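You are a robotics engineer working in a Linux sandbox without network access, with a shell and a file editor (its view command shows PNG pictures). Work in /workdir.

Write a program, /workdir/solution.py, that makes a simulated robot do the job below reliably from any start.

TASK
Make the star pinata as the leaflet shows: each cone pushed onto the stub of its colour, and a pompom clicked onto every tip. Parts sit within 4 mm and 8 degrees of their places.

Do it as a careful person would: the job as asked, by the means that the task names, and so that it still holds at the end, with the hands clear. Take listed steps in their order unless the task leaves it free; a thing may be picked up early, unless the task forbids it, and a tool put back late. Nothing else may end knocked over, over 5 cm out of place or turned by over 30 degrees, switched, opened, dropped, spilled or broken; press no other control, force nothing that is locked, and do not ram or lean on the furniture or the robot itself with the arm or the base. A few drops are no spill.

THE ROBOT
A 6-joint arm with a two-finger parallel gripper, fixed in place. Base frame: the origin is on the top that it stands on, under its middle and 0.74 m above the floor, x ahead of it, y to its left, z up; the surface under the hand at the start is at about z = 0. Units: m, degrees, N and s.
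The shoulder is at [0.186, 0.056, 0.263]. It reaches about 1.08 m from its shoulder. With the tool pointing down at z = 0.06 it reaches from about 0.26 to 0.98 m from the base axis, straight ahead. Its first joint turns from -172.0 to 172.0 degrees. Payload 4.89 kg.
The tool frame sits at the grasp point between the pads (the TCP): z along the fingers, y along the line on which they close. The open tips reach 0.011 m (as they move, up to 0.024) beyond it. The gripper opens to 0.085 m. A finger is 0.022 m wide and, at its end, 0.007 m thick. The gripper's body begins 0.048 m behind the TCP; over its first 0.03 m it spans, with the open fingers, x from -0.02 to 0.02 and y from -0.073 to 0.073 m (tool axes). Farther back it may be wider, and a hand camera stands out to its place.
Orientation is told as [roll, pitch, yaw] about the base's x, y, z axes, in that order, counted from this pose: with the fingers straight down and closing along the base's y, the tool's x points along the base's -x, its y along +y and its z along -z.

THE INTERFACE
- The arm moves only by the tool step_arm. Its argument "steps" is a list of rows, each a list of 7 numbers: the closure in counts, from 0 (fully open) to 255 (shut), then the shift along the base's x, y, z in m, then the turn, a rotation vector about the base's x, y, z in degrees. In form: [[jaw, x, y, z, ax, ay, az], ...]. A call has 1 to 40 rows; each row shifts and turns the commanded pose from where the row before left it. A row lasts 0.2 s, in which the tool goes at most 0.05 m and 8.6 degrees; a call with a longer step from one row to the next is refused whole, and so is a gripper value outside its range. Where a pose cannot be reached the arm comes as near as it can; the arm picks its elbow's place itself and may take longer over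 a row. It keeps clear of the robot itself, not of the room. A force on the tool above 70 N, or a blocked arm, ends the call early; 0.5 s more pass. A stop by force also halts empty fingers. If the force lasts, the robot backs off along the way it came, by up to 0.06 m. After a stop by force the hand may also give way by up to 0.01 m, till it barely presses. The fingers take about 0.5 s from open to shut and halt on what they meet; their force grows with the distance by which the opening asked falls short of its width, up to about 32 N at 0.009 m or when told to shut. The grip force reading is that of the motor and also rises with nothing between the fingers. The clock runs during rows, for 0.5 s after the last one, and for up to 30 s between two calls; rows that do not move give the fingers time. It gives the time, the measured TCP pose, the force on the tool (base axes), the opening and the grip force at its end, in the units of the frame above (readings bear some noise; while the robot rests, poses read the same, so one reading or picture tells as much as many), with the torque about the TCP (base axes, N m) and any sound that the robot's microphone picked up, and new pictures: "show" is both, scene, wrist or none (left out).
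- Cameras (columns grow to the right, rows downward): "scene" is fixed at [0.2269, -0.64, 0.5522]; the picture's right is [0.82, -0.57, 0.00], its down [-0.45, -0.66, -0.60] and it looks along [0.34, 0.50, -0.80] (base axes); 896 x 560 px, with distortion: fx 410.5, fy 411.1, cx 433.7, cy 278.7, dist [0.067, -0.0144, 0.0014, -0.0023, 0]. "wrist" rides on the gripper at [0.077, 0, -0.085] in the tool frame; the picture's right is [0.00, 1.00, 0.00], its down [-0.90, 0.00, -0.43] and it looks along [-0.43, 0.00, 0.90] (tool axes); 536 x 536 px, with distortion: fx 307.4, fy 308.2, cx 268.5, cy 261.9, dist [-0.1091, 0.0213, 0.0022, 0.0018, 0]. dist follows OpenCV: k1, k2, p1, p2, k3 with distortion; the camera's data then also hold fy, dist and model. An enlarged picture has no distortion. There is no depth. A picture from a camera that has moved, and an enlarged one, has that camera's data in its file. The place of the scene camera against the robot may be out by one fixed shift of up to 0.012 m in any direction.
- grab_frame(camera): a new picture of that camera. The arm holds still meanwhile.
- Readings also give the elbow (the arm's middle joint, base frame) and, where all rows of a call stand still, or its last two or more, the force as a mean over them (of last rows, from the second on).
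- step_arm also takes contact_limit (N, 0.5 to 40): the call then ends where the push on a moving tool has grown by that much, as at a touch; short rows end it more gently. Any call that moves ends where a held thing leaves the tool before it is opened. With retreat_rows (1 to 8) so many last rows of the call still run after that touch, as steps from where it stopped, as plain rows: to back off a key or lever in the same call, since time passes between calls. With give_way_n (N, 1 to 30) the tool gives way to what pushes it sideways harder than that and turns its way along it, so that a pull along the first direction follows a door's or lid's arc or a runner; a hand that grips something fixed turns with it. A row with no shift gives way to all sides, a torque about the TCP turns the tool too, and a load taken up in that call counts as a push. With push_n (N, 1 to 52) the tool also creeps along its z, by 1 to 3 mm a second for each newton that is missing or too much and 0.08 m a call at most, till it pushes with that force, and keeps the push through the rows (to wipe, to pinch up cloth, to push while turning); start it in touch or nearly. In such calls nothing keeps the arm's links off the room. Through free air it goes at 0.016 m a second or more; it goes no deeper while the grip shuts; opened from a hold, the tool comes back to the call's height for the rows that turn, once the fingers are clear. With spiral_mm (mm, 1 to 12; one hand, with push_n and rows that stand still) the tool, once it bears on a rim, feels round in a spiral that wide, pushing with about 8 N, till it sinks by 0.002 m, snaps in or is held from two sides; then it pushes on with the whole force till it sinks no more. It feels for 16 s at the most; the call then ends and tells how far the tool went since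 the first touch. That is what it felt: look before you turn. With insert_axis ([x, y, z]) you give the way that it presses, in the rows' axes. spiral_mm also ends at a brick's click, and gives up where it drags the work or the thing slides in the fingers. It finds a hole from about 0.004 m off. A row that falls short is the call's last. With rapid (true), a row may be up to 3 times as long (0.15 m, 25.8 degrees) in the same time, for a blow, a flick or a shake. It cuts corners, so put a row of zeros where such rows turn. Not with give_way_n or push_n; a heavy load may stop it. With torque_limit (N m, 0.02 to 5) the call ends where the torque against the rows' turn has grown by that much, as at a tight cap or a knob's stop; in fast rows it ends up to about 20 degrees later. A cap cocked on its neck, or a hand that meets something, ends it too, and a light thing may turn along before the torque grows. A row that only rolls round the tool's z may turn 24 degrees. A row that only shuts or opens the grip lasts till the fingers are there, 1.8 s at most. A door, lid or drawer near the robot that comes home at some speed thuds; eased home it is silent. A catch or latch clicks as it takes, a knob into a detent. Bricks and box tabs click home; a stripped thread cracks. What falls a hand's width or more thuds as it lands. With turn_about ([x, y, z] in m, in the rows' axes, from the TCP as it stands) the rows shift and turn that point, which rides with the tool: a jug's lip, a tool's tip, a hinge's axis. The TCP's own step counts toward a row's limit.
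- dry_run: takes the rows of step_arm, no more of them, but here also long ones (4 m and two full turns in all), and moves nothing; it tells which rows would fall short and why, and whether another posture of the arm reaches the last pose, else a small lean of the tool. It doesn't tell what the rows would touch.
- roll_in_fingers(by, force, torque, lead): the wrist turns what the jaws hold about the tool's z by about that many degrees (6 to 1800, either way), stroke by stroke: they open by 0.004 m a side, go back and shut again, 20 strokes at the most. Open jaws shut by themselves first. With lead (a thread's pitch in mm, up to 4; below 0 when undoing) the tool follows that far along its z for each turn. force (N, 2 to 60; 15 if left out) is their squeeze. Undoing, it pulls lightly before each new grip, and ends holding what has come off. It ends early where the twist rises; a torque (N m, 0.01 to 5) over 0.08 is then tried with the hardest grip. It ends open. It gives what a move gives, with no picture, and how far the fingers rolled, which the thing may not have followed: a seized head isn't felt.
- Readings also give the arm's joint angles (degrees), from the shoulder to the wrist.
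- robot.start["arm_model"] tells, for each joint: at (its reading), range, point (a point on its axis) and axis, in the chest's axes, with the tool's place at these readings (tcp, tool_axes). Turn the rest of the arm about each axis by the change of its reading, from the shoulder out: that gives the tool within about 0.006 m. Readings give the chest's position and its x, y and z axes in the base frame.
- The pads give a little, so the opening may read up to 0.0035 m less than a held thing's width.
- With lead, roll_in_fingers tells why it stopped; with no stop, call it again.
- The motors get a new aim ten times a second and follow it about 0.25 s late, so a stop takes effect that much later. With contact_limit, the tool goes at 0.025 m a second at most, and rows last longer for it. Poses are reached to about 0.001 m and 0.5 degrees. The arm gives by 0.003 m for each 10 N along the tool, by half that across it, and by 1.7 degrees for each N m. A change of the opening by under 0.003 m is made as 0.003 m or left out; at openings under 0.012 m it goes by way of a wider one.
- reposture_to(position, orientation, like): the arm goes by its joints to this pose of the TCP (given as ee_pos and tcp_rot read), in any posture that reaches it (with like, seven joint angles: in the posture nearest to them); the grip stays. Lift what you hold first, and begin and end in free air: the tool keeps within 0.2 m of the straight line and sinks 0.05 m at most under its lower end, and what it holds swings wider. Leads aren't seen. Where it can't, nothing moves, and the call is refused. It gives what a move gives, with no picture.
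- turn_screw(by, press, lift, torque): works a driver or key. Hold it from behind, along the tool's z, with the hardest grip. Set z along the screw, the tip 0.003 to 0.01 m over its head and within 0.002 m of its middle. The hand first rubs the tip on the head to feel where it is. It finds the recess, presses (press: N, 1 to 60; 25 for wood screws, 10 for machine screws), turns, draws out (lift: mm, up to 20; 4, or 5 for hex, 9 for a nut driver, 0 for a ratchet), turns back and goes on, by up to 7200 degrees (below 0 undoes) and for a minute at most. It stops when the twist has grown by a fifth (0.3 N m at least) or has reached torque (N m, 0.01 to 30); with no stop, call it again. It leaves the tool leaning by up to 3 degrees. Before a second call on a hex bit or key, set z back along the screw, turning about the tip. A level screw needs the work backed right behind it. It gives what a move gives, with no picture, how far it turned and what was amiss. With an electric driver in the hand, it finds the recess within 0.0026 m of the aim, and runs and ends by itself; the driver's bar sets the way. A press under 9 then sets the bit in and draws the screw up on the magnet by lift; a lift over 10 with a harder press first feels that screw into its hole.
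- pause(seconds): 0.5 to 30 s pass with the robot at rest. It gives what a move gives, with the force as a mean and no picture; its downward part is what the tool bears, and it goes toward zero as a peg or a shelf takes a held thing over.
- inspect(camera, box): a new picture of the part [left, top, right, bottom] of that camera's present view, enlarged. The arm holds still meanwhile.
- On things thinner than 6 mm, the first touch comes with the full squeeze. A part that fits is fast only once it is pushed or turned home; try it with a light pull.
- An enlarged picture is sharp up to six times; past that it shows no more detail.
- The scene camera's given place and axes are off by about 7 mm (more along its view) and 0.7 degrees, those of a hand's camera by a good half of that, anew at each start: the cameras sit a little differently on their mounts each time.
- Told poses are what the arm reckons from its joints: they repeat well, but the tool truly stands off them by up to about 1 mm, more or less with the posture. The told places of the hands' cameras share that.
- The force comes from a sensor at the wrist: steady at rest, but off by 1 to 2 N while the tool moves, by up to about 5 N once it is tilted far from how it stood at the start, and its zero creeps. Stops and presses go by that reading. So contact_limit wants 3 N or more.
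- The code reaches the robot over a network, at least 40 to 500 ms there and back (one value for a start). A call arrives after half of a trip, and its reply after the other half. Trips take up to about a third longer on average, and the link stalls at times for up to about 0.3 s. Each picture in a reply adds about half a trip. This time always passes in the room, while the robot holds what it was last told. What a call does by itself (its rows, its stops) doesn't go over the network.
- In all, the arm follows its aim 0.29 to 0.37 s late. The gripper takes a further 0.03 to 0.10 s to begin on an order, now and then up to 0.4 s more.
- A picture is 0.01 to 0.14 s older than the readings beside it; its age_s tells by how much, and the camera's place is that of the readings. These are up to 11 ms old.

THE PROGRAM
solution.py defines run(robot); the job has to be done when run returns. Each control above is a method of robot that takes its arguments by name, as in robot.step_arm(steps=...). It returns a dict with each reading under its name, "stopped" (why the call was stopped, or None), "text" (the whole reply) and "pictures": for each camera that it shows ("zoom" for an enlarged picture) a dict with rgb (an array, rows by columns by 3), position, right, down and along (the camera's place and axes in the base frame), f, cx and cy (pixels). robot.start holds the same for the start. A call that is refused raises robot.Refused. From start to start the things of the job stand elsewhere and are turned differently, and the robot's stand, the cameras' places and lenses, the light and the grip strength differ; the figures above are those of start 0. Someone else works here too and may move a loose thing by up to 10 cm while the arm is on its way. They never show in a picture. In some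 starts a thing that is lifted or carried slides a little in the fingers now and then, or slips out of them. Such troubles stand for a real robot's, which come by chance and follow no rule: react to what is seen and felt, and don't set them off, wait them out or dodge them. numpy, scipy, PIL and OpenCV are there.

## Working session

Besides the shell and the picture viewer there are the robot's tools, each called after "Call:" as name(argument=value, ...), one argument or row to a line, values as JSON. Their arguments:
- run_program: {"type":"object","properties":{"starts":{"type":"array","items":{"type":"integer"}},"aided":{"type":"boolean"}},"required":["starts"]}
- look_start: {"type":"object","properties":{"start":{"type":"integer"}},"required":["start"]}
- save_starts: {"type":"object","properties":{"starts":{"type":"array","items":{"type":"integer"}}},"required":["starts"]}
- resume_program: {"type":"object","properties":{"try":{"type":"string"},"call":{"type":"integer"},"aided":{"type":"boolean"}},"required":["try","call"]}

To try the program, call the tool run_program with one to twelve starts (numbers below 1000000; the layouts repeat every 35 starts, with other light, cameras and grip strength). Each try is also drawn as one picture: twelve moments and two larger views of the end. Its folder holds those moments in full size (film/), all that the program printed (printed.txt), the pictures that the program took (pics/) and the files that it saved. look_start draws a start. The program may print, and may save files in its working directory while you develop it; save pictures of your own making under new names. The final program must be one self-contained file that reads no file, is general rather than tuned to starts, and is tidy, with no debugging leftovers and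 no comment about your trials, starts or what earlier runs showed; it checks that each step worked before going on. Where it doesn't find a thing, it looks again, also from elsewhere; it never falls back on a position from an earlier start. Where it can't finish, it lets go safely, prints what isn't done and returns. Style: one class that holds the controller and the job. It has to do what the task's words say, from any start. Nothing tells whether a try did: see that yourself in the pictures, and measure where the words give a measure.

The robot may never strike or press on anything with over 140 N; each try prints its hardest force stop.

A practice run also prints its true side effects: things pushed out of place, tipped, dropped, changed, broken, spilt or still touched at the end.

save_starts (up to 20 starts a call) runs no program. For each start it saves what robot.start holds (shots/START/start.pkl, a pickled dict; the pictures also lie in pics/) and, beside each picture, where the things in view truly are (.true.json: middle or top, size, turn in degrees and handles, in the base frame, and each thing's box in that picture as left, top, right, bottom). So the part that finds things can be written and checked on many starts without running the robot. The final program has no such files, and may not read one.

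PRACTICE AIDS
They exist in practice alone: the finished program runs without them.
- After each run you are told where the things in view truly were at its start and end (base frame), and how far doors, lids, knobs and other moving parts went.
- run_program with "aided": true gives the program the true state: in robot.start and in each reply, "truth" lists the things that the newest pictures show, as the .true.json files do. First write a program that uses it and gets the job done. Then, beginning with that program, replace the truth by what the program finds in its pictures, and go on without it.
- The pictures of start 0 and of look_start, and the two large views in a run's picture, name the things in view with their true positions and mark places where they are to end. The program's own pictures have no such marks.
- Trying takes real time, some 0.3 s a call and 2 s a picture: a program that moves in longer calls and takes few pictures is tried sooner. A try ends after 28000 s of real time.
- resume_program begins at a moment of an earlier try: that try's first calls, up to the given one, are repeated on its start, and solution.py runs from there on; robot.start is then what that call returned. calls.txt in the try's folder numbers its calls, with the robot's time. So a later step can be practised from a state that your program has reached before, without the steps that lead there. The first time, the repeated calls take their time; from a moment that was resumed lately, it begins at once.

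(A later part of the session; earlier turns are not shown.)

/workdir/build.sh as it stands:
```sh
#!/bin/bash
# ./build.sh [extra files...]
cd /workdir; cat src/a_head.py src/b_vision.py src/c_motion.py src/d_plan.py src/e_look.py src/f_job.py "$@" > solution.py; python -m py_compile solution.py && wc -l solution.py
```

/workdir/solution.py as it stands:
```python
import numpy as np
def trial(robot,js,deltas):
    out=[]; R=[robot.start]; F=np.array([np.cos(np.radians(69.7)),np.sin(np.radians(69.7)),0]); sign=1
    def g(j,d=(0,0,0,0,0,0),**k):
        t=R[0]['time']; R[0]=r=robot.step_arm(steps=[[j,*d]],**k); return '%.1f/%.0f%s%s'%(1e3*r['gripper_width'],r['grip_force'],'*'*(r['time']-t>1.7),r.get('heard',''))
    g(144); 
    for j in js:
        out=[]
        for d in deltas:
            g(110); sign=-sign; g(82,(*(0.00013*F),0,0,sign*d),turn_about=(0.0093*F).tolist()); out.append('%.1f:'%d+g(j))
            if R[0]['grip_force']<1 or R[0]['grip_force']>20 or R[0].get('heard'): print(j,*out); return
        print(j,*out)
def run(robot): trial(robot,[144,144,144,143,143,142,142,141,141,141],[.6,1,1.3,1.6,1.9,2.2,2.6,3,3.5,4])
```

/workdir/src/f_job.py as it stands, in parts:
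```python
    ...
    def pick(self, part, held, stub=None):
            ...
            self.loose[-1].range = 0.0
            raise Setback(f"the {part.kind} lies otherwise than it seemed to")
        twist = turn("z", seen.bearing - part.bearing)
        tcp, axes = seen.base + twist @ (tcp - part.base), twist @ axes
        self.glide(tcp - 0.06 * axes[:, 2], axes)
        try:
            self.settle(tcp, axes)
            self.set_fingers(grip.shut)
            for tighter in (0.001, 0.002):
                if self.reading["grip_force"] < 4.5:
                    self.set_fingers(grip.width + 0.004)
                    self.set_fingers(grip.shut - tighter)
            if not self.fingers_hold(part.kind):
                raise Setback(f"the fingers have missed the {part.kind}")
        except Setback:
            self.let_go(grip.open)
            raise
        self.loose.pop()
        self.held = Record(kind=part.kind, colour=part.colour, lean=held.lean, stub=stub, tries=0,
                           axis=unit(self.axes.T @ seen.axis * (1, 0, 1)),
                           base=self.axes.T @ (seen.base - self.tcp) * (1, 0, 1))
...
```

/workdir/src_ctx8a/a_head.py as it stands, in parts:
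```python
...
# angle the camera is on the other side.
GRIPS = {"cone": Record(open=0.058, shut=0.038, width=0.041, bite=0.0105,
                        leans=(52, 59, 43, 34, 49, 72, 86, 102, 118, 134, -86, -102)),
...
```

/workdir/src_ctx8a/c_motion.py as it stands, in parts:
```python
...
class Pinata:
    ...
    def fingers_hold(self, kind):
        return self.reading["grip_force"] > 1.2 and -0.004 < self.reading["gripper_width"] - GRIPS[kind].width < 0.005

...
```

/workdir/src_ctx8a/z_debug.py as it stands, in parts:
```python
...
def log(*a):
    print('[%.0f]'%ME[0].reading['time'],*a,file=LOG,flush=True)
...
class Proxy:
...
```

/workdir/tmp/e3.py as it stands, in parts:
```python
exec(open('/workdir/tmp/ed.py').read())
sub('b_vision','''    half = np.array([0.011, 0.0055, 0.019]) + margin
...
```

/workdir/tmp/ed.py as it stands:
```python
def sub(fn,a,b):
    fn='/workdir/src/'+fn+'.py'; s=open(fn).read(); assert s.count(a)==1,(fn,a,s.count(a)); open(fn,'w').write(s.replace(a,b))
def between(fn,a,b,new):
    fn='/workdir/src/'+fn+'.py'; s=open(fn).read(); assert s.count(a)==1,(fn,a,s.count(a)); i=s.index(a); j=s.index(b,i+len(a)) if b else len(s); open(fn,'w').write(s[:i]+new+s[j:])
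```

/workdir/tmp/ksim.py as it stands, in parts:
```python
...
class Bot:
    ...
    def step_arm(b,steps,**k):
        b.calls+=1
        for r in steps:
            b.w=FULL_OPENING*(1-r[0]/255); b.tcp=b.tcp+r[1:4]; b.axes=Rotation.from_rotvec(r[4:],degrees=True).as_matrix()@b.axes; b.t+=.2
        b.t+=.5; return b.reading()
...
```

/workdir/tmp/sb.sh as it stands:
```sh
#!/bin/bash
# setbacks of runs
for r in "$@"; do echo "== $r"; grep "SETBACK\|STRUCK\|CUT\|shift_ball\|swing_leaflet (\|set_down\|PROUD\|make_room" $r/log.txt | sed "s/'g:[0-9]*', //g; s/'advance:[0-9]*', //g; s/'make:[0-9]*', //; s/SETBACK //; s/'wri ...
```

```bash
cd /workdir && cat > tmp/t_conejam.py <<'E'
import re,glob,sys,collections
rows=[]
for f in sorted(sum((glob.glob(f'runs/{r}_*/log.txt') for r in sys.argv[1:]),[])):
    w=None; stub=None
    for l in open(f):
        m=re.search(r'pick -> \(([\d.]+), ([\d.]+)',l)
        if m: w=(float(m[1])*1e3,float(m[2])); first=True
        m=re.search(r"fit \('(\w+)', '(\w+)'",l)
        if m: kind,stub=m[1],m[2]
        m=re.search(r'slide ([\d.-]+)/([\d.]+)',l)
        if m and kind=='cone' and first:
            first=False; ev=re.findall(r'(-?\d+)\([-\d.,]+\):(-?[\d.]+)',l); n=sum(float(F)>2.2 and int(d)<20 for d,F in ev)
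            rows.append((w[0],w[1],float(m[1]),n,f[5:16],stub))
b=collections.defaultdict(list)
for r in rows: b[round(r[0]*2.5)/2.5].append(r)
for k in sorted(b): print(k,len(b[k]),'jam',sum(r[2]<16 for r in b[k]),'hard pushes',[ '%d%s'%(r[3],'!'*(r[2]<16)) for r in b[k] if r[3]],'F',round(sum(r[1] for r in b[k])/len(b[k]),1))
print([r for r in rows if r[2]<16])
E
python tmp/t_conejam.py 024 026 031 032; grep -A8 "^\[4[0-9][0-9]\] fit ('cone" runs/032_start13/log.txt | grep slide | cut -c1-600
```

```text
38.4 1 jam 1 hard pushes ['4!'] F 11.2
38.8 16 jam 6 hard pushes ['2', '1', '2', '5!', '1', '5!', '5!', '5!', '5!', '1', '7!'] F 9.8
39.2 26 jam 0 hard pushes ['1', '1'] F 7.9
39.6 28 jam 2 hard pushes ['5!', '1', '5!', '1', '2', '3', '1', '1'] F 8.0
40.0 52 jam 2 hard pushes ['1', '5!', '1', '4', '1', '5!', '2', '2', '3', '2', '2', '1', '2', '1', '1', '1', '3', '1', '1', '1', '1', '1', '1'] F 10.4
40.4 24 jam 1 hard pushes ['5!', '1', '1', '2', '1'] F 6.4
[(39.6, 9.6, 12.2, 5, '024_start0/', 'red'), (40.099999999999994, 11.1, 2.5, 5, '024_start1/', 'red'), (40.300000000000004, 8.7, 2.4, 5, '024_start4/', 'red'), (39.5, 6.6, 13.9, 5, '024_start4/', 'green'), (40.0, 12.5, 0.6, 5, '024_start6/', 'red'), (38.9, 10.2, 2.5, 5, '026_start46', 'green'), (38.4, 11.2, 2.2, 4, '026_start46', 'green'), (38.9, 11.3, 2.4, 5, '026_start46', 'orange'), (38.9, 11.4, 3.1, 5, '026_start46', 'orange'), (38.9, 10.1, 5.5, 5, '026_start46', 'orange'), (38.9, 11.8, 2.7, 5, '026_start46', 'orange'), (38.800000000000004, 8.5, 3.2, 7, '032_start13', 'red')]
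[446]   slide 3.2/20.0 True end(h,v) [-0.3, -0.0] 3(0.1,-0.4):2.5(-0.1,-0.6) 4(1.0,-0.1):3.7(-0.3,-0.2) 4(-0.1,0.2):2.0(-0.5,-0.4) 4(0.3,0.1):4.3(0.3,1.2) 5(0.6,-0.0):4.0(0.5,0.4) 6(0.7,-0.0):4.2(0.6,0.2) 6(0.8,0.6):4.2(0.7,0.7) 6(-0.3,-0.0):2.7(0.2,-1.3)
[458]   slide-off -3.1/20.0 False end(h,v) [0.0, -0.1] 
[518]   slide 20.3/20.0 True end(h,v) [1.0, 0.1] 6(0.1,-0.2):0.2(1.2,-0.2) 10(0.9,0.3):0.7(-0.0,-0.9) 21(1.0,0.1):0.5(-0.6,-1.5) 22(0.8,-0.1):2.1(0.9,-0.3) 23(1.0,0.1):3.4(-0.3,-1.1)
```

```bash
cd /workdir && for r in 032_start11 026_start43 026_start44; do echo == $r; grep "pick ->\|slide " runs/$r/log.txt | head -12 | sed 's/end(h,v)//; s/\([0-9]\)([-0-9.,]*):/\1:/g' | paste - - | cut -c1-230; done
```

```text
== 032_start11
[169] pick -> (0.0238, 16.7)	[211] pick -> (0.0403, 5.8)
[260]   slide 19.7/20.0 True  [-0.3, 0.8] 6:1.2(-0.6,1.9) 9:0.5(1.3,0.2) 23:3.3(0.6,0.0)	[291] pick -> (0.0396, 6.4)
[353]   slide 18.9/20.0 True  [-0.1, 0.6] 6:1.2(0.3,0.7) 6:1.5(0.8,0.8) 10:0.6(-0.8,-0.7) 14:1.0(-0.1,0.2) 15:1.5(1.9,-0.6) 16:0.7(-1.8,1.6) 17:3.0(-1.3,1.6) 17:0.4(1.7,0.7) 20:0.3(-0.4,-1.1) 21:2.5(1.0,-1.6) 21:0.8(-0.4,-0.6) 22:
[433]   slide 19.7/20.0 True  [0.4, 0.8] 10:-0.3(0.5,1.1) 21:0.7(0.3,-0.8) 23:2.8(-0.8,1.2)	[467] pick -> (0.0396, 4.5)
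[520]   slide 19.1/20.0 True  [0.3, 0.8] 6:-0.0(-2.3,2.5) 7:0.8(-1.4,1.5) 10:-0.2(-0.4,-1.0) 13:0.9(2.5,0.7) 18:-0.1(1.1,-1.0) 21:1.1(-0.8,-1.3) 22:2.9(0.9,-0.4)	[561] pick -> (0.04, 7.0)
[615]   slide 20.0/20.0 True  [0.3, 1.2] 8:0.6(0.0,1.7) 12:0.6(0.5,0.9) 22:2.4(0.5,-1.1)	[650] pick -> (0.0396, 7.0)
== 026_start43
[129] pick -> (0.04, 15.7)	[179]   slide 19.2/20.0  [-0.9, 0.2] 2:0.8(1.3,-0.4) 6:1.5(-1.3,2.0) 13:1.0(-0.6,-0.4) 14:0.9(-1.0,0.2) 19:2.4(0.4,0.2)
[218] pick -> (0.0397, 12.8)	[268]   slide 20.0/20.0  [0.4, 0.1] 4:0.4(1.7,1.1) 15:0.0(-1.1,0.1) 18:0.4(-0.9,-0.4) 20:2.4(-0.2,-0.9)
[306] pick -> (0.0392, 11.7)	[352]   slide 19.5/20.0  [0.7, -0.9] 3:0.3(1.0,-0.9) 3:0.5(1.5,-1.3) 5:0.1(-1.0,-1.0) 10:0.2(0.4,-1.0) 12:1.1(1.1,1.6) 20:2.7(0.7,-1.2)
[383] pick -> (0.04, 15.2)	[437]   slide 20.0/20.0  [-1.3, 1.0] 0:0.1(-1.0,-0.2) 3:1.9(2.0,2.9) 5:1.5(-2.4,2.3) 5:2.3(-2.4,2.3) 12:0.5(0.2,-0.9) 13:0.6(-0.1,-0.9) 15:0.7(-0.9,-1.9) 20:1.9(-0.7,-0.7) 20:3.6(-0.2,-0.5)
[467] pick -> (0.04, 15.3)	[518]   slide 20.2/20.0  [0.6, -0.0] 4:1.0(-0.3,0.1) 5:1.2(1.1,1.2) 20:3.8(0.5,-1.0)
[547] pick -> (0.04, 15.2)	[606]   slide 20.7/20.0  [0.8, 0.5] -1:1.0(0.5,-0.5) 0:1.1(0.3,-0.4) 3:2.6(-0.3,-0.0) 3:4.1(0.0,1.7) 3:3.6(0.2,1.9) 3:1.3(-0.1,0.0) 4:0.4(0.9,-0.5) 6:0.7(0.2,-0.9) 10:0.8(0.7,-0.5) 12:0.6(1.0,-0.1) 18:1.
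== 026_start44
[133] pick -> (0.0393, 9.3)	[180]   slide 20.2/20.0  [1.7, 0.6] 3:0.6(1.8,-0.9) 3:-0.1(1.1,1.7) 3:1.8(-0.5,1.8) 5:0.0(1.0,-0.2) 7:1.2(-1.4,-0.2) 9:0.3(1.4,-0.4) 16:0.7(0.8,-0.4) 19:0.1(0.5,-1.0) 20:4.7(0.2,0.7)
[210] pick -> (0.04, 12.1)	[255]   slide 19.6/20.0  [-0.0, 0.8] 3:-1.3(-0.4,1.2) 4:-0.8(-0.6,0.3) 7:0.0(-0.3,1.4) 9:-0.9(0.5,0.5) 20:1.9(-0.2,0.9) 20:2.6(0.2,-0.4)
[281] pick -> (0.04, 12.6)	[324]   slide 20.2/20.0  [0.4, 0.1] 19:0.3(1.0,0.2) 20:1.8(0.0,-0.5) 20:4.1(-0.2,-0.1)
[353] pick -> (0.0393, 9.5)	[403]   slide 20.3/20.0  [-0.2, 0.2] 5:0.9(2.3,1.8) 7:0.7(-0.1,1.1) 16:-0.2(-0.9,-1.0) 20:2.5(-0.4,-0.4)
[428] pick -> (0.0393, 9.7)	[474]   slide 20.2/20.0  [0.7, 1.2] 3:-1.7(0.7,3.1) 7:0.8(1.1,1.8) 18:0.9(-0.1,-1.6) 19:0.7(0.0,-0.8) 20:4.3(0.8,0.0)
[502] pick -> (0.04, 11.8)	[548]   slide 20.5/20.0  [0.0, 0.1] -1:-0.7(0.7,-0.5) 4:0.9(-1.6,-0.3) 4:-0.4(-0.8,1.7) 5:1.3(1.0,2.4) 6:1.1(0.1,2.0) 7:-0.3(1.1,0.5) 9:1.1(-0.2,-3.0) 11:0.6(-0.1,-1.3) 12:1.0(1.9,-1.6) 14:0.3(-0.8,-0.9)
```

```bash
cd /workdir && cat > tmp/gy.py <<'E'
import numpy as np
def trial(robot,seqs,deltas):
    out=[]; R=[robot.start]; F=np.array([np.cos(np.radians(69.7)),np.sin(np.radians(69.7)),0]); sign=1
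    def g(j,d=(0,0,0,0,0,0),**k):
        t=R[0]['time']; R[0]=r=robot.step_arm(steps=[[j,*d]],**k); return '%.1f/%.0f%s%s%s'%(1e3*r['gripper_width'],r['grip_force'],'*'*(r['time']-t>1.7),r.get('heard',''),'S'*bool(r['stopped']))
    g(144); 
    for js in seqs:
        out=[]
        for d in deltas:
            g(110); sign=-sign; g(82,(*(0.0002*F),0,0,sign*d),turn_about=(0.0093*F).tolist()); out.append('>'.join(g(j) for j in js))
            if R[0]['grip_force']>20 or 'crack' in out[-1]: print(js,*out); return
        print(js,*out)
E
cat tmp/gy.py - > solution.py <<'E'
def run(robot): trial(robot,[(145,141),(145,142),(144,140),(145,138),(145,141)],[1,1.6,2.2,2.6,3,3.5,5,7])
E
```

```text
(no output)
```

Call:
resume_program(
  try="032_start33",
  call=311,
)

```text
start 33: the program ran to its end; ended at 553 s after 29 calls; force stops 0; side effects: pn yellow broken; picture: runs/044_start33/film.png
truly, at the start (base frame, m): pinata ball middle [0.502, -0.273, 0.092], turned -102.0 degrees; red cone middle [0.734, -0.297, 0.05], turned -154.0 degrees; yellow cone middle [0.379, -0.328, 0.05], turned -7.0 degrees; blue cone middle [0.876, -0.252, 0.05], turned -83.0 degrees; orange cone middle [0.261, -0.531, 0.05], turned 99.0 degrees; green cone middle [0.964, -0.489, 0.05], turned -60.0 degrees; purple cone middle [0.35, -0.248, 0.05], turned -166.0 degrees; pink cone middle [0.631, -0.463, 0.05], turned -61.0 degrees; gold rosette middle [0.415, -0.462, 0.005], turned 61.0 degrees; white pompom middle [0.348, -0.554, 0.013], turned -27.0 degrees; white pompom middle [0.13, -0.455, 0.013], turned -35.0 degrees; white pompom middle [0.218, -0.469, 0.013], turned -164.0 degrees; white pompom middle [0.537, -0.547, 0.013], turned 53.0 degrees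; white pompom middle [0.791, -0.442, 0.013], turned -23.0 degrees; white pompom middle [0.814, -0.302, 0.013], turned -120.0 degrees; white pompom middle [0.855, -0.476, 0.013], turned -37.0 degrees
truly, at the end (base frame, m): pinata ball middle [0.542, -0.314, 0.092], turned -122.0 degrees; red cone middle [0.488, -0.404, 0.117], turned -27.0 degrees; yellow cone middle [0.38, -0.326, 0.05], turned -7.0 degrees; blue cone middle [0.876, -0.252, 0.05], turned -83.0 degrees; orange cone middle [0.261, -0.531, 0.05], turned 99.0 degrees; green cone middle [0.493, -0.222, 0.117], turned 28.0 degrees; purple cone middle [0.437, -0.311, 0.117], turned 106.0 degrees; pink cone middle [0.631, -0.463, 0.05], turned -61.0 degrees; gold rosette middle [0.415, -0.462, 0.005], turned 61.0 degrees; white pompom middle [0.348, -0.554, 0.013], turned -27.0 degrees; white pompom middle [0.13, -0.455, 0.013], turned -35.0 degrees; white pompom middle [0.537, -0.547, 0.013], turned 53.0 degrees; white pompom middle [0.791, -0.442, 0.013], turned -23.0 degrees; white pompom middle [0.814, -0.302, 0.013], turned -120.0 degrees; white pompom middle [0.855, -0.476, 0.013], turned -37.0 degrees; leaflet middle [0.507, -0.009, 0.133], turned -8.0 degrees
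(145, 141) 38.9/8>38.9/9 38.9/12>38.9/12 38.9/9>38.9/9 39.3/11>39.3/12 38.9/9>38.9/9 39.3/12>39.3/12 39.3/12>38.4/0crack
```

```bash
cd /workdir && cat > solution.py <<'E'
import numpy as np, collections
def run(robot):
    R=[robot.start]; F=np.array([np.cos(np.radians(69.7)),np.sin(np.radians(69.7)),0]); rng=np.random.default_rng(1); a=0
    def g(js,d=(0,0,0,0,0,0),**k):
        t=R[0]['time']; R[0]=r=robot.step_arm(steps=[[j,*d] for j in js],**k); return '%.1f/%.0f%s%s%s'%(1e3*r['gripper_width'],r['grip_force'],'*'*(r['time']-t>1.7),r.get('heard',''),'S'*bool(r['stopped']))
    for j,n in ((144,130),(145,70)):
        C=collections.Counter()
        for i in range(n):
            s=g([j]); C[s]+=1
            if R[0]['grip_force']>22 or R[0]['grip_force']<1 or 'crack' in s: print(j,i,s,sorted(C.items())); return
            if i%10==9: g([j],(*(-0.002*F),0,0,0))
            b=rng.uniform(-3,3); g([82]); g([82],(*(0.0002*F),0,0,b-a),turn_about=(0.0093*F).tolist()); a=b
        print(j,sorted(C.items()))
E
```

```text
(no output)
```

Call:
resume_program(
  try="032_start33",
  call=311,
)

```text
start 33: the program ran to its end; ended at 1240 s after 620 calls; force stops 0; side effects: none; picture: runs/045_start33/film.png
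truly, at the start (base frame, m): pinata ball middle [0.502, -0.273, 0.092], turned -102.0 degrees; red cone middle [0.734, -0.297, 0.05], turned -154.0 degrees; yellow cone middle [0.379, -0.328, 0.05], turned -7.0 degrees; blue cone middle [0.876, -0.252, 0.05], turned -83.0 degrees; orange cone middle [0.261, -0.531, 0.05], turned 99.0 degrees; green cone middle [0.964, -0.489, 0.05], turned -60.0 degrees; purple cone middle [0.35, -0.248, 0.05], turned -166.0 degrees; pink cone middle [0.631, -0.463, 0.05], turned -61.0 degrees; gold rosette middle [0.415, -0.462, 0.005], turned 61.0 degrees; white pompom middle [0.348, -0.554, 0.013], turned -27.0 degrees; white pompom middle [0.13, -0.455, 0.013], turned -35.0 degrees; white pompom middle [0.218, -0.469, 0.013], turned -164.0 degrees; white pompom middle [0.537, -0.547, 0.013], turned 53.0 degrees; white pompom middle [0.791, -0.442, 0.013], turned -23.0 degrees; white pompom middle [0.814, -0.302, 0.013], turned -120.0 degrees; white pompom middle [0.855, -0.476, 0.013], turned -37.0 degrees
truly, at the end (base frame, m): pinata ball middle [0.542, -0.314, 0.092], turned -122.0 degrees; red cone middle [0.488, -0.404, 0.117], turned -27.0 degrees; yellow cone middle [0.386, -0.322, 0.05], turned -5.0 degrees; blue cone middle [0.876, -0.252, 0.05], turned -83.0 degrees; orange cone middle [0.261, -0.531, 0.05], turned 99.0 degrees; green cone middle [0.493, -0.222, 0.117], turned 28.0 degrees; purple cone middle [0.437, -0.311, 0.117], turned 106.0 degrees; pink cone middle [0.631, -0.463, 0.05], turned -61.0 degrees; gold rosette middle [0.415, -0.462, 0.005], turned 61.0 degrees; white pompom middle [0.348, -0.554, 0.013], turned -27.0 degrees; white pompom middle [0.13, -0.455, 0.013], turned -35.0 degrees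; white pompom middle [0.218, -0.469, 0.013], turned -164.0 degrees; white pompom middle [0.537, -0.547, 0.013], turned 53.0 degrees; white pompom middle [0.791, -0.442, 0.013], turned -23.0 degrees; white pompom middle [0.814, -0.302, 0.013], turned -120.0 degrees; white pompom middle [0.855, -0.476, 0.013], turned -37.0 degrees
144 [('38.9/10', 39), ('38.9/11', 2), ('38.9/7', 1), ('38.9/8', 16), ('38.9/9', 21), ('39.3/10', 25), ('39.3/11', 2), ('39.3/8', 8), ('39.3/9', 16)]
145 [('38.9/10', 1), ('38.9/11', 6), ('38.9/12', 10), ('38.9/8', 15), ('38.9/9', 18), ('39.3/10', 1), ('39.3/11', 9), ('39.3/12', 7), ('39.3/9', 3)]
```

```bash
cd /workdir && python - <<'E'
exec(open('/workdir/tmp/ed.py').read())
sub('a_head','shut=0.038','shut=0.037')
between('f_job','''            for tighter in (0.001, 0.002):''','''            if not self.fingers_hold(part.kind):''','')
E
grep -n -B3 "slipped\|left the tool" runs/0{24,26,31,32}_*/log.txt | grep -v start33 | grep -v "fit_piece\|rings" | sed "s/'g:[0-9]*', //g; s/runs.//; s/.log.txt//" | cut -c1-170 | head -40; grep -n "does not lie\|has turned" runs/0{24,26,31,32}_*/log.txt | cut -c1-100
```

```text
026_start42-270-[1591] look_at_ball -> (212, [592.7, -396.1], 180.6, 2)
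026_start42-271-[1596] pick ('pompom', 'white', 'upright', [845.2, -212.7], 18)
026_start42-272-[1599]   refit 214 [-0.2, 1.6] share 0.95 upright 0
026_start42:273:[1609] CUT stopped in row 2: the held thing left the tool; the commanded pose is now the measured one ['wrist_force: [-1.3, 1.4, 0.4]', 'gripper_width: 0.
--
026_start42-340-[1901] pick -> (0.0239, 16.6)
026_start42-341-[1901] set_down ('blue',)
026_start42:342:[1906] CUT stopped in row 22: the held thing left the tool; the commanded pose is now the measured one ['wrist_force: [-1.0, 0.7, -0.8]', 'gripper_width: 
--
026_start42-737-[3804] pick -> (0.0236, 16.2)
026_start42-738-[3804] set_down ('blue',)
026_start42:739:[3807] CUT stopped in row 9: the held thing left the tool; the commanded pose is now the measured one ['wrist_force: [-0.2, 0.2, -1.5]', 'gripper_width: 0
--
031_start7-192-[1340] pick -> (0.0237, 17.9)
031_start7-193-[1340] fit ('pompom', 'pink')
031_start7:194:[1343] SETBACK the pompom has slipped from the fingers ['travel:1062', 'send:1922', 'send:921', 'note:914']
--
runs/024_start0/log.txt:41:[412] SETBACK the cone has turned in the fingers ['advance:1602', 'advanc
runs/024_start1/log.txt:210:[1523] SETBACK the pompom does not lie in the fingers as it should ['fet
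runs/024_start1/log.txt:217:[1554] SETBACK the pompom does not lie in the fingers as it should ['fet
runs/024_start1/log.txt:225:[1586] SETBACK the pompom does not lie in the fingers as it should ['fet
runs/024_start1/log.txt:233:[1625] SETBACK the pompom does not lie in the fingers as it should ['fet
runs/024_start1/log.txt:241:[1666] SETBACK the pompom does not lie in the fingers as it should ['fet
runs/024_start1/log.txt:255:[1741] SETBACK the pompom does not lie in the fingers as it should ['fet
runs/024_start1/log.txt:263:[1779] SETBACK the pompom does not lie in the fingers as it should ['fet
runs/024_start1/log.txt:277:[1852] SETBACK the pompom does not lie in the fingers as it should ['fet
runs/024_start4/log.txt:42:[317] SETBACK the cone has turned in the fingers ['advance:1602', 'advanc
runs/026_start42/log.txt:275:[1610] SETBACK the pompom does not lie in the fingers as it should ['fe
runs/031_start7/log.txt:124:[784] SETBACK the cone does not lie in the fingers as it should ['fetch:
```

```bash
cd /workdir && cat > tmp/drop.py <<'E'

# ---- practice only: lets a few carried parts fall, to exercise the recovery
DROPS={'cone':2,'pompom':2,'rosette':1}; DRNG=np.random.default_rng(int(time.time()))
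_ga=Proxy.__getattr__
def ga(p,k):
    f=_ga(p,k)
    if k!='step_arm': return f
    def g(steps,**a):
        s=ME[0]
        if s.held and len(steps)>=8 and DROPS[s.held.kind] and DRNG.random()<0.13:
            DROPS[s.held.kind]-=1; n=int(DRNG.integers(2,len(steps)-2)); j=steps[0][0]
            r=f(steps=steps[:n]+[[j-35,*steps[n][1:]],[j-35,0,0,0,0,0,0],[j-35,0,0,0,0,0,0],[j,0,0,0,0,0,0]],**a); log('INJECTED DROP',s.held.kind,s.held.colour,r['ee_pos'],r.get('heard'))
            r['stopped']='the held thing left the tool'; return r
        return f(steps=steps,**a)
    return g
Proxy.__getattr__=ga
E
./build.sh src/z_debug.py tmp/drop.py; sed -i 's/grep "SETBACK/grep "INJECT\\|SETBACK/' tmp/sb.sh
```

```text
2055 solution.py
```

Call:
run_program(
  starts=[17,5,9,16,46],
  aided=true,
)

```text
start 17: the program ran to its end; ended at 1839 s after 1269 calls; force stops 0; side effects: none; picture: runs/046_start17/film.png
truly, at the start (base frame, m): pinata ball middle [0.414, 0.103, 0.092], turned 56.0 degrees; red cone middle [0.653, 0.052, 0.05], turned 24.0 degrees; yellow cone middle [0.417, -0.263, 0.05], turned 155.0 degrees; blue cone middle [0.83, 0.49, 0.05], turned 150.0 degrees; orange cone middle [0.529, -0.099, 0.05], turned -46.0 degrees; green cone middle [1.008, 0.39, 0.05], turned -159.0 degrees; purple cone middle [0.304, -0.339, 0.05], turned 141.0 degrees; pink cone middle [0.669, 0.236, 0.05], turned -156.0 degrees; gold rosette middle [0.345, -0.139, 0.005], turned -33.0 degrees; white pompom middle [0.654, -0.19, 0.013], turned -150.0 degrees; white pompom middle [0.65, -0.067, 0.013], turned -53.0 degrees; white pompom middle [0.199, 0.073, 0.013], turned -79.0 degrees; white pompom middle [0.898, 0.171, 0.013], turned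 -131.0 degrees; white pompom middle [0.745, 0.201, 0.013], turned 132.0 degrees; white pompom middle [0.772, 0.081, 0.013], turned 3.0 degrees; white pompom middle [0.643, 0.16, 0.013], turned 48.0 degrees
truly, at the end (base frame, m): pinata ball middle [0.516, 0.047, 0.092], turned 44.0 degrees; red cone middle [0.59, 0.121, 0.117], turned 109.0 degrees; yellow cone middle [0.489, 0.15, 0.117], turned 19.0 degrees; blue cone middle [0.414, 0.075, 0.117], turned -105.0 degrees; orange cone middle [0.441, -0.026, 0.117], turned 130.0 degrees; green cone middle [0.542, -0.055, 0.117], turned 27.0 degrees; purple cone middle [0.617, 0.018, 0.117], turned -106.0 degrees; pink cone middle [0.515, 0.047, 0.213], turned -176.0 degrees; gold rosette middle [0.516, 0.048, 0.159], turned 6.0 degrees; white pompom middle [0.627, 0.157, 0.125], turned 133.0 degrees; white pompom middle [0.404, -0.063, 0.123], turned 136.0 degrees; white pompom middle [0.828, 0.058, 0.012], turned -158.0 degrees; white pompom middle [0.515, 0.047, 0.264], turned -168.0 degrees; white pompom middle [0.476, 0.199, 0.123], turned -172.0 degrees; white pompom middle [0.666, 0.003, 0.123], turned 71.0 degrees; white pompom middle [0.555, -0.105, 0.123], turned 179.0 degrees
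Not finished, as the pompom lies otherwise than it seemed to. Not done: pompom on blue
fitted 14 clicked 6 setbacks 17 pics 248 cpu 165

start 5: the program ran to its end; ended at 2010 s after 1321 calls; force stops 0; side effects: none; picture: runs/046_start5/film.png
truly, at the start (base frame, m): pinata ball middle [0.509, -0.278, 0.092], turned 1.0 degrees; red cone middle [0.696, -0.375, 0.05], turned -133.0 degrees; yellow cone middle [0.178, -0.318, 0.05], turned 144.0 degrees; blue cone middle [0.896, -0.427, 0.05], turned -102.0 degrees; orange cone middle [0.603, -0.45, 0.05], turned -83.0 degrees; green cone middle [0.901, -0.331, 0.05], turned -9.0 degrees; purple cone middle [0.38, -0.409, 0.05], turned -166.0 degrees; pink cone middle [0.439, -0.161, 0.05], turned -31.0 degrees; gold rosette middle [0.326, -0.332, 0.005], turned 94.0 degrees; white pompom middle [0.359, -0.255, 0.013], turned 164.0 degrees; white pompom middle [0.264, -0.41, 0.013], turned 153.0 degrees; white pompom middle [0.343, -0.138, 0.013], turned -161.0 degrees; white pompom middle [0.644, -0.14, 0.013], turned 115.0 degrees; white pompom middle [0.818, -0.282, 0.013], turned -63.0 degrees; white pompom middle [0.636, -0.365, 0.013], turned -21.0 degrees; white pompom middle [0.548, -0.093, 0.013], turned -87.0 degrees
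truly, at the end (base frame, m): pinata ball middle [0.505, -0.277, 0.092], turned 1.0 degrees; red cone middle [0.61, -0.275, 0.117], turned -8.0 degrees; yellow cone middle [0.556, -0.185, 0.117], turned -25.0 degrees; blue cone middle [0.452, -0.186, 0.118], turned -4.0 degrees; orange cone middle [0.399, -0.28, 0.117], turned 87.0 degrees; green cone middle [0.453, -0.369, 0.117], turned -33.0 degrees; purple cone middle [0.558, -0.368, 0.117], turned 49.0 degrees; pink cone middle [0.505, -0.277, 0.213], turned -22.0 degrees; gold rosette middle [0.505, -0.277, 0.159], turned 113.0 degrees; white pompom middle [0.661, -0.274, 0.123], turned 96.0 degrees; white pompom middle [0.505, -0.277, 0.264], turned -178.0 degrees; white pompom middle [0.584, -0.412, 0.124], turned 39.0 degrees; white pompom middle [0.348, -0.282, 0.124], turned 92.0 degrees; white pompom middle [0.428, -0.414, 0.123], turned 144.0 degrees; white pompom middle [0.582, -0.141, 0.124], turned -29.0 degrees; white pompom middle [0.354, -0.072, 0.012], turned -30.0 degrees
Not finished, as the pompom lies otherwise than it seemed to. Not done: pompom on blue
fitted 14 clicked 6 setbacks 13 pics 283 cpu 86

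start 9: the program ran to its end; ended at 2516 s after 1396 calls; force stops 0; side effects: none; picture: runs/046_start9/film.png
truly, at the start (base frame, m): pinata ball middle [0.534, -0.27, 0.092], turned -176.0 degrees; red cone middle [0.476, -0.476, 0.05], turned -122.0 degrees; yellow cone middle [0.363, -0.213, 0.05], turned -33.0 degrees; blue cone middle [0.744, -0.364, 0.05], turned -5.0 degrees; orange cone middle [0.228, -0.479, 0.05], turned -47.0 degrees; green cone middle [0.668, -0.388, 0.05], turned -25.0 degrees; purple cone middle [0.245, -0.321, 0.05], turned 158.0 degrees; pink cone middle [0.521, -0.395, 0.05], turned -136.0 degrees; gold rosette middle [0.257, -0.249, 0.005], turned -94.0 degrees; white pompom middle [0.351, -0.48, 0.013], turned 63.0 degrees; white pompom middle [0.392, -0.297, 0.013], turned 158.0 degrees; white pompom middle [0.153, -0.402, 0.013], turned 102.0 degrees; white pompom middle [0.6, -0.132, 0.013], turned -35.0 degrees; white pompom middle [0.872, -0.42, 0.013], turned -88.0 degrees; white pompom middle [0.774, -0.144, 0.013], turned -30.0 degrees; white pompom middle [0.649, -0.2, 0.013], turned 56.0 degrees
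truly, at the end (base frame, m): pinata ball middle [0.539, -0.264, 0.092], turned -173.0 degrees; red cone middle [0.434, -0.277, 0.117], turned -74.0 degrees; yellow cone middle [0.498, -0.361, 0.117], turned 153.0 degrees; blue cone middle [0.603, -0.347, 0.117], turned -131.0 degrees; orange cone middle [0.643, -0.252, 0.118], turned -83.0 degrees; green cone middle [0.579, -0.167, 0.117], turned -20.0 degrees; purple cone middle [0.474, -0.18, 0.117], turned 111.0 degrees; pink cone middle [0.539, -0.264, 0.213], turned -123.0 degrees; gold rosette middle [0.538, -0.264, 0.159], turned -62.0 degrees; white pompom middle [0.539, -0.264, 0.264], turned 86.0 degrees; white pompom middle [0.479, -0.409, 0.123], turned 12.0 degrees; white pompom middle [0.443, -0.14, 0.123], turned -150.0 degrees; white pompom middle [0.599, -0.12, 0.125], turned 168.0 degrees; white pompom middle [0.384, -0.285, 0.125], turned 80.0 degrees; white pompom middle [0.349, -0.385, 0.012], turned 136.0 degrees; white pompom middle [0.634, -0.388, 0.124], turned -147.0 degrees
Not finished, as the pompom is not where it was. Not done: pompom on orange
fitted 14 clicked 6 setbacks 21 pics 288 cpu 99

start 16: the program ran to its end; ended at 521 s after 330 calls; force stops 0; side effects: none; picture: runs/046_start16/film.png
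truly, at the start (base frame, m): pinata ball middle [0.415, -0.338, 0.092], turned 149.0 degrees; red cone middle [0.574, -0.418, 0.05], turned 93.0 degrees; yellow cone middle [-0.084, -0.368, 0.05], turned 59.0 degrees; blue cone middle [0.627, -0.339, 0.05], turned 79.0 degrees; orange cone middle [0.154, -0.479, 0.05], turned -121.0 degrees; green cone middle [0.59, -0.123, 0.05], turned 59.0 degrees; purple cone middle [0.141, -0.372, 0.05], turned -26.0 degrees; pink cone middle [0.485, -0.159, 0.05], turned -169.0 degrees; gold rosette middle [0.313, -0.136, 0.005], turned 56.0 degrees; white pompom middle [0.264, -0.401, 0.013], turned 68.0 degrees; white pompom middle [0.041, -0.417, 0.013], turned -102.0 degrees; white pompom middle [0.066, -0.462, 0.013], turned 77.0 degrees; white pompom middle [0.565, -0.217, 0.013], turned 115.0 degrees; white pompom middle [0.802, -0.454, 0.013], turned 3.0 degrees; white pompom middle [0.621, -0.226, 0.013], turned 57.0 degrees; white pompom middle [0.841, -0.316, 0.013], turned 51.0 degrees
truly, at the end (base frame, m): pinata ball middle [0.415, -0.338, 0.092], turned 170.0 degrees; red cone middle [0.311, -0.319, 0.117], turned -166.0 degrees; blue cone middle [0.627, -0.339, 0.05], turned 79.0 degrees; orange cone middle [0.154, -0.479, 0.05], turned -121.0 degrees; green cone middle [0.603, -0.212, 0.014], turned -12.0 degrees; purple cone middle [0.38, -0.24, 0.118], turned -21.0 degrees; pink cone middle [0.485, -0.159, 0.05], turned -169.0 degrees; gold rosette middle [0.313, -0.136, 0.005], turned 56.0 degrees; white pompom middle [0.264, -0.401, 0.013], turned 68.0 degrees; white pompom middle [0.041, -0.417, 0.013], turned -102.0 degrees; white pompom middle [0.066, -0.462, 0.013], turned 77.0 degrees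; white pompom middle [0.561, -0.213, 0.013], turned 116.0 degrees; white pompom middle [0.802, -0.454, 0.013], turned 3.0 degrees; white pompom middle [0.717, -0.232, 0.013], turned 136.0 degrees; white pompom middle [0.841, -0.316, 0.013], turned 51.0 degrees
Not finished, as no cone can be reached. Not done: cone on green, cone on orange, cone on blue, cone on yellow, rosette on pink, cone on pink, pompom on pink, pompom on green, pompom on purple, pompom on red, pompom on yellow, pompom on blue, pompom on orange
fitted 2 clicked 0 setbacks 13 pics 85 cpu 49

start 46: the program ran to its end; ended at 1661 s after 1167 calls; force stops 0; side effects: none; picture: runs/046_start46/film.png
truly, at the start (base frame, m): pinata ball middle [0.327, -0.604, 0.092], turned -47.0 degrees; red cone middle [0.119, -0.294, 0.05], turned -21.0 degrees; yellow cone middle [0.496, -0.9, 0.05], turned 54.0 degrees; blue cone middle [0.325, -0.085, 0.05], turned 101.0 degrees; orange cone middle [0.307, -0.757, 0.05], turned 148.0 degrees; green cone middle [0.226, -0.388, 0.05], turned 24.0 degrees; purple cone middle [0.349, -0.873, 0.05], turned 33.0 degrees; pink cone middle [0.321, -0.337, 0.05], turned 92.0 degrees; gold rosette middle [0.25, -0.858, 0.005], turned -85.0 degrees; white pompom middle [0.265, -0.967, 0.013], turned -70.0 degrees; white pompom middle [0.531, -0.429, 0.013], turned 147.0 degrees; white pompom middle [0.477, -0.656, 0.013], turned -119.0 degrees; white pompom middle [0.408, -0.466, 0.013], turned 65.0 degrees; white pompom middle [0.332, -0.427, 0.013], turned -169.0 degrees; white pompom middle [0.447, -0.4, 0.013], turned -28.0 degrees; white pompom middle [0.462, -0.325, 0.013], turned -41.0 degrees
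truly, at the end (base frame, m): pinata ball middle [0.361, -0.537, 0.092], turned -37.0 degrees; red cone middle [0.446, -0.602, 0.117], turned -125.0 degrees; yellow cone middle [0.458, -0.496, 0.118], turned 112.0 degrees; orange cone middle [0.277, -0.474, 0.118], turned 63.0 degrees; green cone middle [0.265, -0.578, 0.117], turned 118.0 degrees; pink cone middle [0.361, -0.538, 0.213], turned 102.0 degrees; white pompom middle [0.265, -0.967, 0.013], turned -70.0 degrees; white pompom middle [0.531, -0.429, 0.013], turned 147.0 degrees; white pompom middle [0.361, -0.538, 0.264], turned -140.0 degrees; white pompom middle [0.186, -0.736, 0.012], turned -15.0 degrees; leaflet middle [0.03, -0.565, 0.133], turned 90.0 degrees
Not finished, as the pompom lies otherwise than it seemed to. Not done: pompom on green, pompom on red, pompom on yellow, pompom on blue, pompom on orange
fitted 10 clicked 2 setbacks 17 pics 214 cpu 77
```

```bash
cd /workdir; for r in runs/046_*; do tmp/sb.sh $r | uniq -f1 -c | cut -c5-125; done
```

```text
  1 == runs/046_start16
  1 [116] shift_ball (True, [414.5, -337.2], 149, 'to', [414.5, -337.2], 169, 17.8)
  1 [241] INJECTED DROP cone green [0.5843, -0.2723, 0.1265] None
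  1 [246] the cone has slipped from the fingers ['travel:1070', 'send:1941', 'send:929', 'note:922']
  1 [348] INJECTED DROP cone green [0.584, -0.2273, 0.0616] None
  1 [351] the cone has slipped from the fingers ['travel:1070', 'send:1941', 'send:929', 'note:922']
  1 [392] set_down -> [716.5, -231.6]
 11 [400] no cone can be reached ['fetch:1846', 'choose:1273']
  1 == runs/046_start17
  1 [12] swing_leaflet ([389.0, 248.7], np.float64(45.0), 0.0, np.float64(1.4))
  1 [141] CUT [-69.8  32.7 146.4 146.7  46.9  47.1] stopped in row 16: the force on the tool changed by as much as was as
  1 [144] set_down -> [428.0, -97.6]
  1 [150] shift_ball (True, [412.6, 104.3], 56, 'to', [512.6, 44.3], 46, 17.8)
  1 [198]   make_room cpu 83
  1 [229] INJECTED DROP cone purple [0.6281, 0.0417, 0.1805] None
  1 [232] the cone has slipped from the fingers ['travel:1070', 'send:1941', 'send:929', 'note:922']
  1 [265] set_down -> [675.6, -122.2]
  1 [301] set_down -> [637.8, -54.8]
  1 [327] INJECTED DROP cone red [0.6583, 0.065, 0.0898] None
  1 [331] the cone has slipped from the fingers ['travel:1070', 'send:1941', 'send:929', 'note:922']
  1 [362] set_down -> [628.3, 285.6]
  1 [400] set_down -> [524.3, 300.7]
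  1 [1034] INJECTED DROP pompom white [0.7742, 0.0074, 0.2274] thud
  1 [1037] the pompom has slipped from the fingers ['travel:1070', 'send:1941', 'send:929', 'note:922']
  1 [1247] INJECTED DROP pompom white [0.7172, 0.0503, 0.1673] thud
  1 [1250] the pompom has slipped from the fingers ['travel:1070', 'send:1941', 'send:929', 'note:922']
  1 [1486] the pompom has not clicked ['click:1730']
 12 [1600] the pompom lies otherwise than it seemed to ['fetch:1848', 'pick:1524']
  1 == runs/046_start46
  1 [95] shift_ball (True, [327.4, -604.9], 313, 'to', [367.4, -544.9], 323, 17.8)
  1 [120]   make_room cpu 4
  1 [147] set_down -> [490.7, -724.6]
  1 [246] INJECTED DROP cone red [0.4265, -0.522, 0.228] thud
  1 [254] the cone has slipped from the fingers ['travel:1070', 'send:1941', 'send:929', 'note:922']
  1 [352] INJECTED DROP cone red [0.4871, -0.4431, 0.0896] None
  1 [355] the cone has slipped from the fingers ['travel:1070', 'send:1941', 'send:929', 'note:922']
  1 [388] set_down -> [385.7, -227.8]
  1 [422] CUT [-90.6  23.5 138.6 134.3  75.1  25.6] stopped in row 16: the force on the tool changed by as much as was as
  1 [425] set_down -> [263.9, -250.9]
  1 [537] the cone does not go on ['fetch:1850', 'fit:1697']
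  1 [865] INJECTED DROP rosette yellow [0.2895, -0.7923, 0.1235] None
  1 [867] the rosette has slipped from the fingers ['travel:1070', 'send:1941', 'send:929', 'note:922']
  1 [1219] the pompom has not clicked ['click:1730']
  1 [1272] INJECTED DROP pompom white [0.202, -0.6726, 0.1493] thud
  1 [1276] the pompom has slipped from the fingers ['travel:1070', 'send:1941', 'send:929', 'note:922']
 10 [1330] the fingers have missed the pompom ['free:1799', 'relocate:1783', 'pick:1532']
  1 [1635] set_down -> [185.5, -735.9]
  1 [1661] the pompom lies otherwise than it seemed to ['fetch:1848', 'pick:1524']
  1 == runs/046_start5
  1 [13] swing_leaflet ([435.0, -33.6], np.float64(357.4), 0.0, np.float64(2.8))
  1 [217] set_down -> [354.7, -207.1]
  1 [999] INJECTED DROP pompom white [0.5915, -0.1187, 0.0659] None
  1 [1002] the pompom has slipped from the fingers ['travel:1070', 'send:1941', 'send:929', 'note:922']
  1 [1374] INJECTED DROP pompom white [0.5074, -0.0635, 0.1683] thud
  1 [1379] the pompom has slipped from the fingers ['travel:1070', 'send:1941', 'send:929', 'note:922']
  6 [1445] no pompom can be reached ['fetch:1846', 'choose:1273']
  2 [1832] the pompom lies otherwise than it seemed to ['fetch:1848', 'pick:1524']
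  1 [1897] set_down -> [416.3, -66.3]
  2 [1917] the pompom lies otherwise than it seemed to ['fetch:1848', 'pick:1524']
  1 [1987] CUT [ -40.1   20.   156.3  176.6   90.1 -100.4] stopped in row 16: the force on the tool changed by as much as
  1 [1990] set_down -> [356.4, -68.6]
  1 [2009] the pompom lies otherwise than it seemed to ['fetch:1848', 'pick:1524']
  1 == runs/046_start9
  1 [15] swing_leaflet ([445.3, -69.3], np.float64(6.1), 0.0, np.float64(7.0))
  1 [286] INJECTED DROP cone red [0.4233, -0.2328, 0.1816] thud
  1 [290] the cone has slipped from the fingers ['travel:1070', 'send:1941', 'send:929', 'note:922']
  1 [332] set_down -> [343.4, -166.2]
  1 [364] INJECTED DROP pompom white [0.36, -0.3835, 0.0481] None
  1 [366] the pompom has slipped from the fingers ['glide:950', 'send:1941', 'send:929', 'note:922']
  1 [407] CUT [-71.1  34.4 123.9 164.   74.4 -70.2] stopped in row 16: the force on the tool changed by as much as was as
  1 [410] set_down -> [396.6, -416.0]
  1 [441] INJECTED DROP cone purple [0.2816, -0.3088, 0.0616] None
  1 [445] the cone has slipped from the fingers ['travel:1070', 'send:1941', 'send:929', 'note:922']
  1 [1267] INJECTED DROP pompom white [0.3786, -0.2879, 0.2276] thud
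  1 [1274] the pompom has slipped from the fingers ['travel:1070', 'send:1941', 'send:929', 'note:922']
  1 [1645] the pompom is not where it was ['fetch:1846', 'look_again:1505']
  1 [1761] the pompom has not clicked ['click:1730']
  1 [1900] the pompom lies otherwise than it seemed to ['fetch:1848', 'pick:1524']
  2 [1916] the pompom is not where it was ['fetch:1846', 'look_again:1505']
  1 [2061] the pompom lies otherwise than it seemed to ['fetch:1848', 'pick:1524']
  1 [2095] the fingers have missed the pompom ['free:1799', 'relocate:1783', 'pick:1532']
  2 [2117] the pompom lies otherwise than it seemed to ['fetch:1848', 'pick:1524']
  1 [2181] the fingers have missed the pompom ['free:1799', 'relocate:1783', 'pick:1532']
  2 [2208] the pompom lies otherwise than it seemed to ['fetch:1848', 'pick:1524']
  1 [2282] set_down -> [364.1, -384.3]
  1 [2306] the pompom lies otherwise than it seemed to ['fetch:1848', 'pick:1524']
  1 [2354] set_down -> [362.3, -385.6]
  2 [2374] the pompom lies otherwise than it seemed to ['fetch:1848', 'pick:1524']
  1 [2455] set_down -> [347.3, -385.0]
  1 [2485] the pompom lies otherwise than it seemed to ['fetch:1848', 'pick:1524']
  1 [2515] the pompom is not where it was ['fetch:1848', 'pick:1518']
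```

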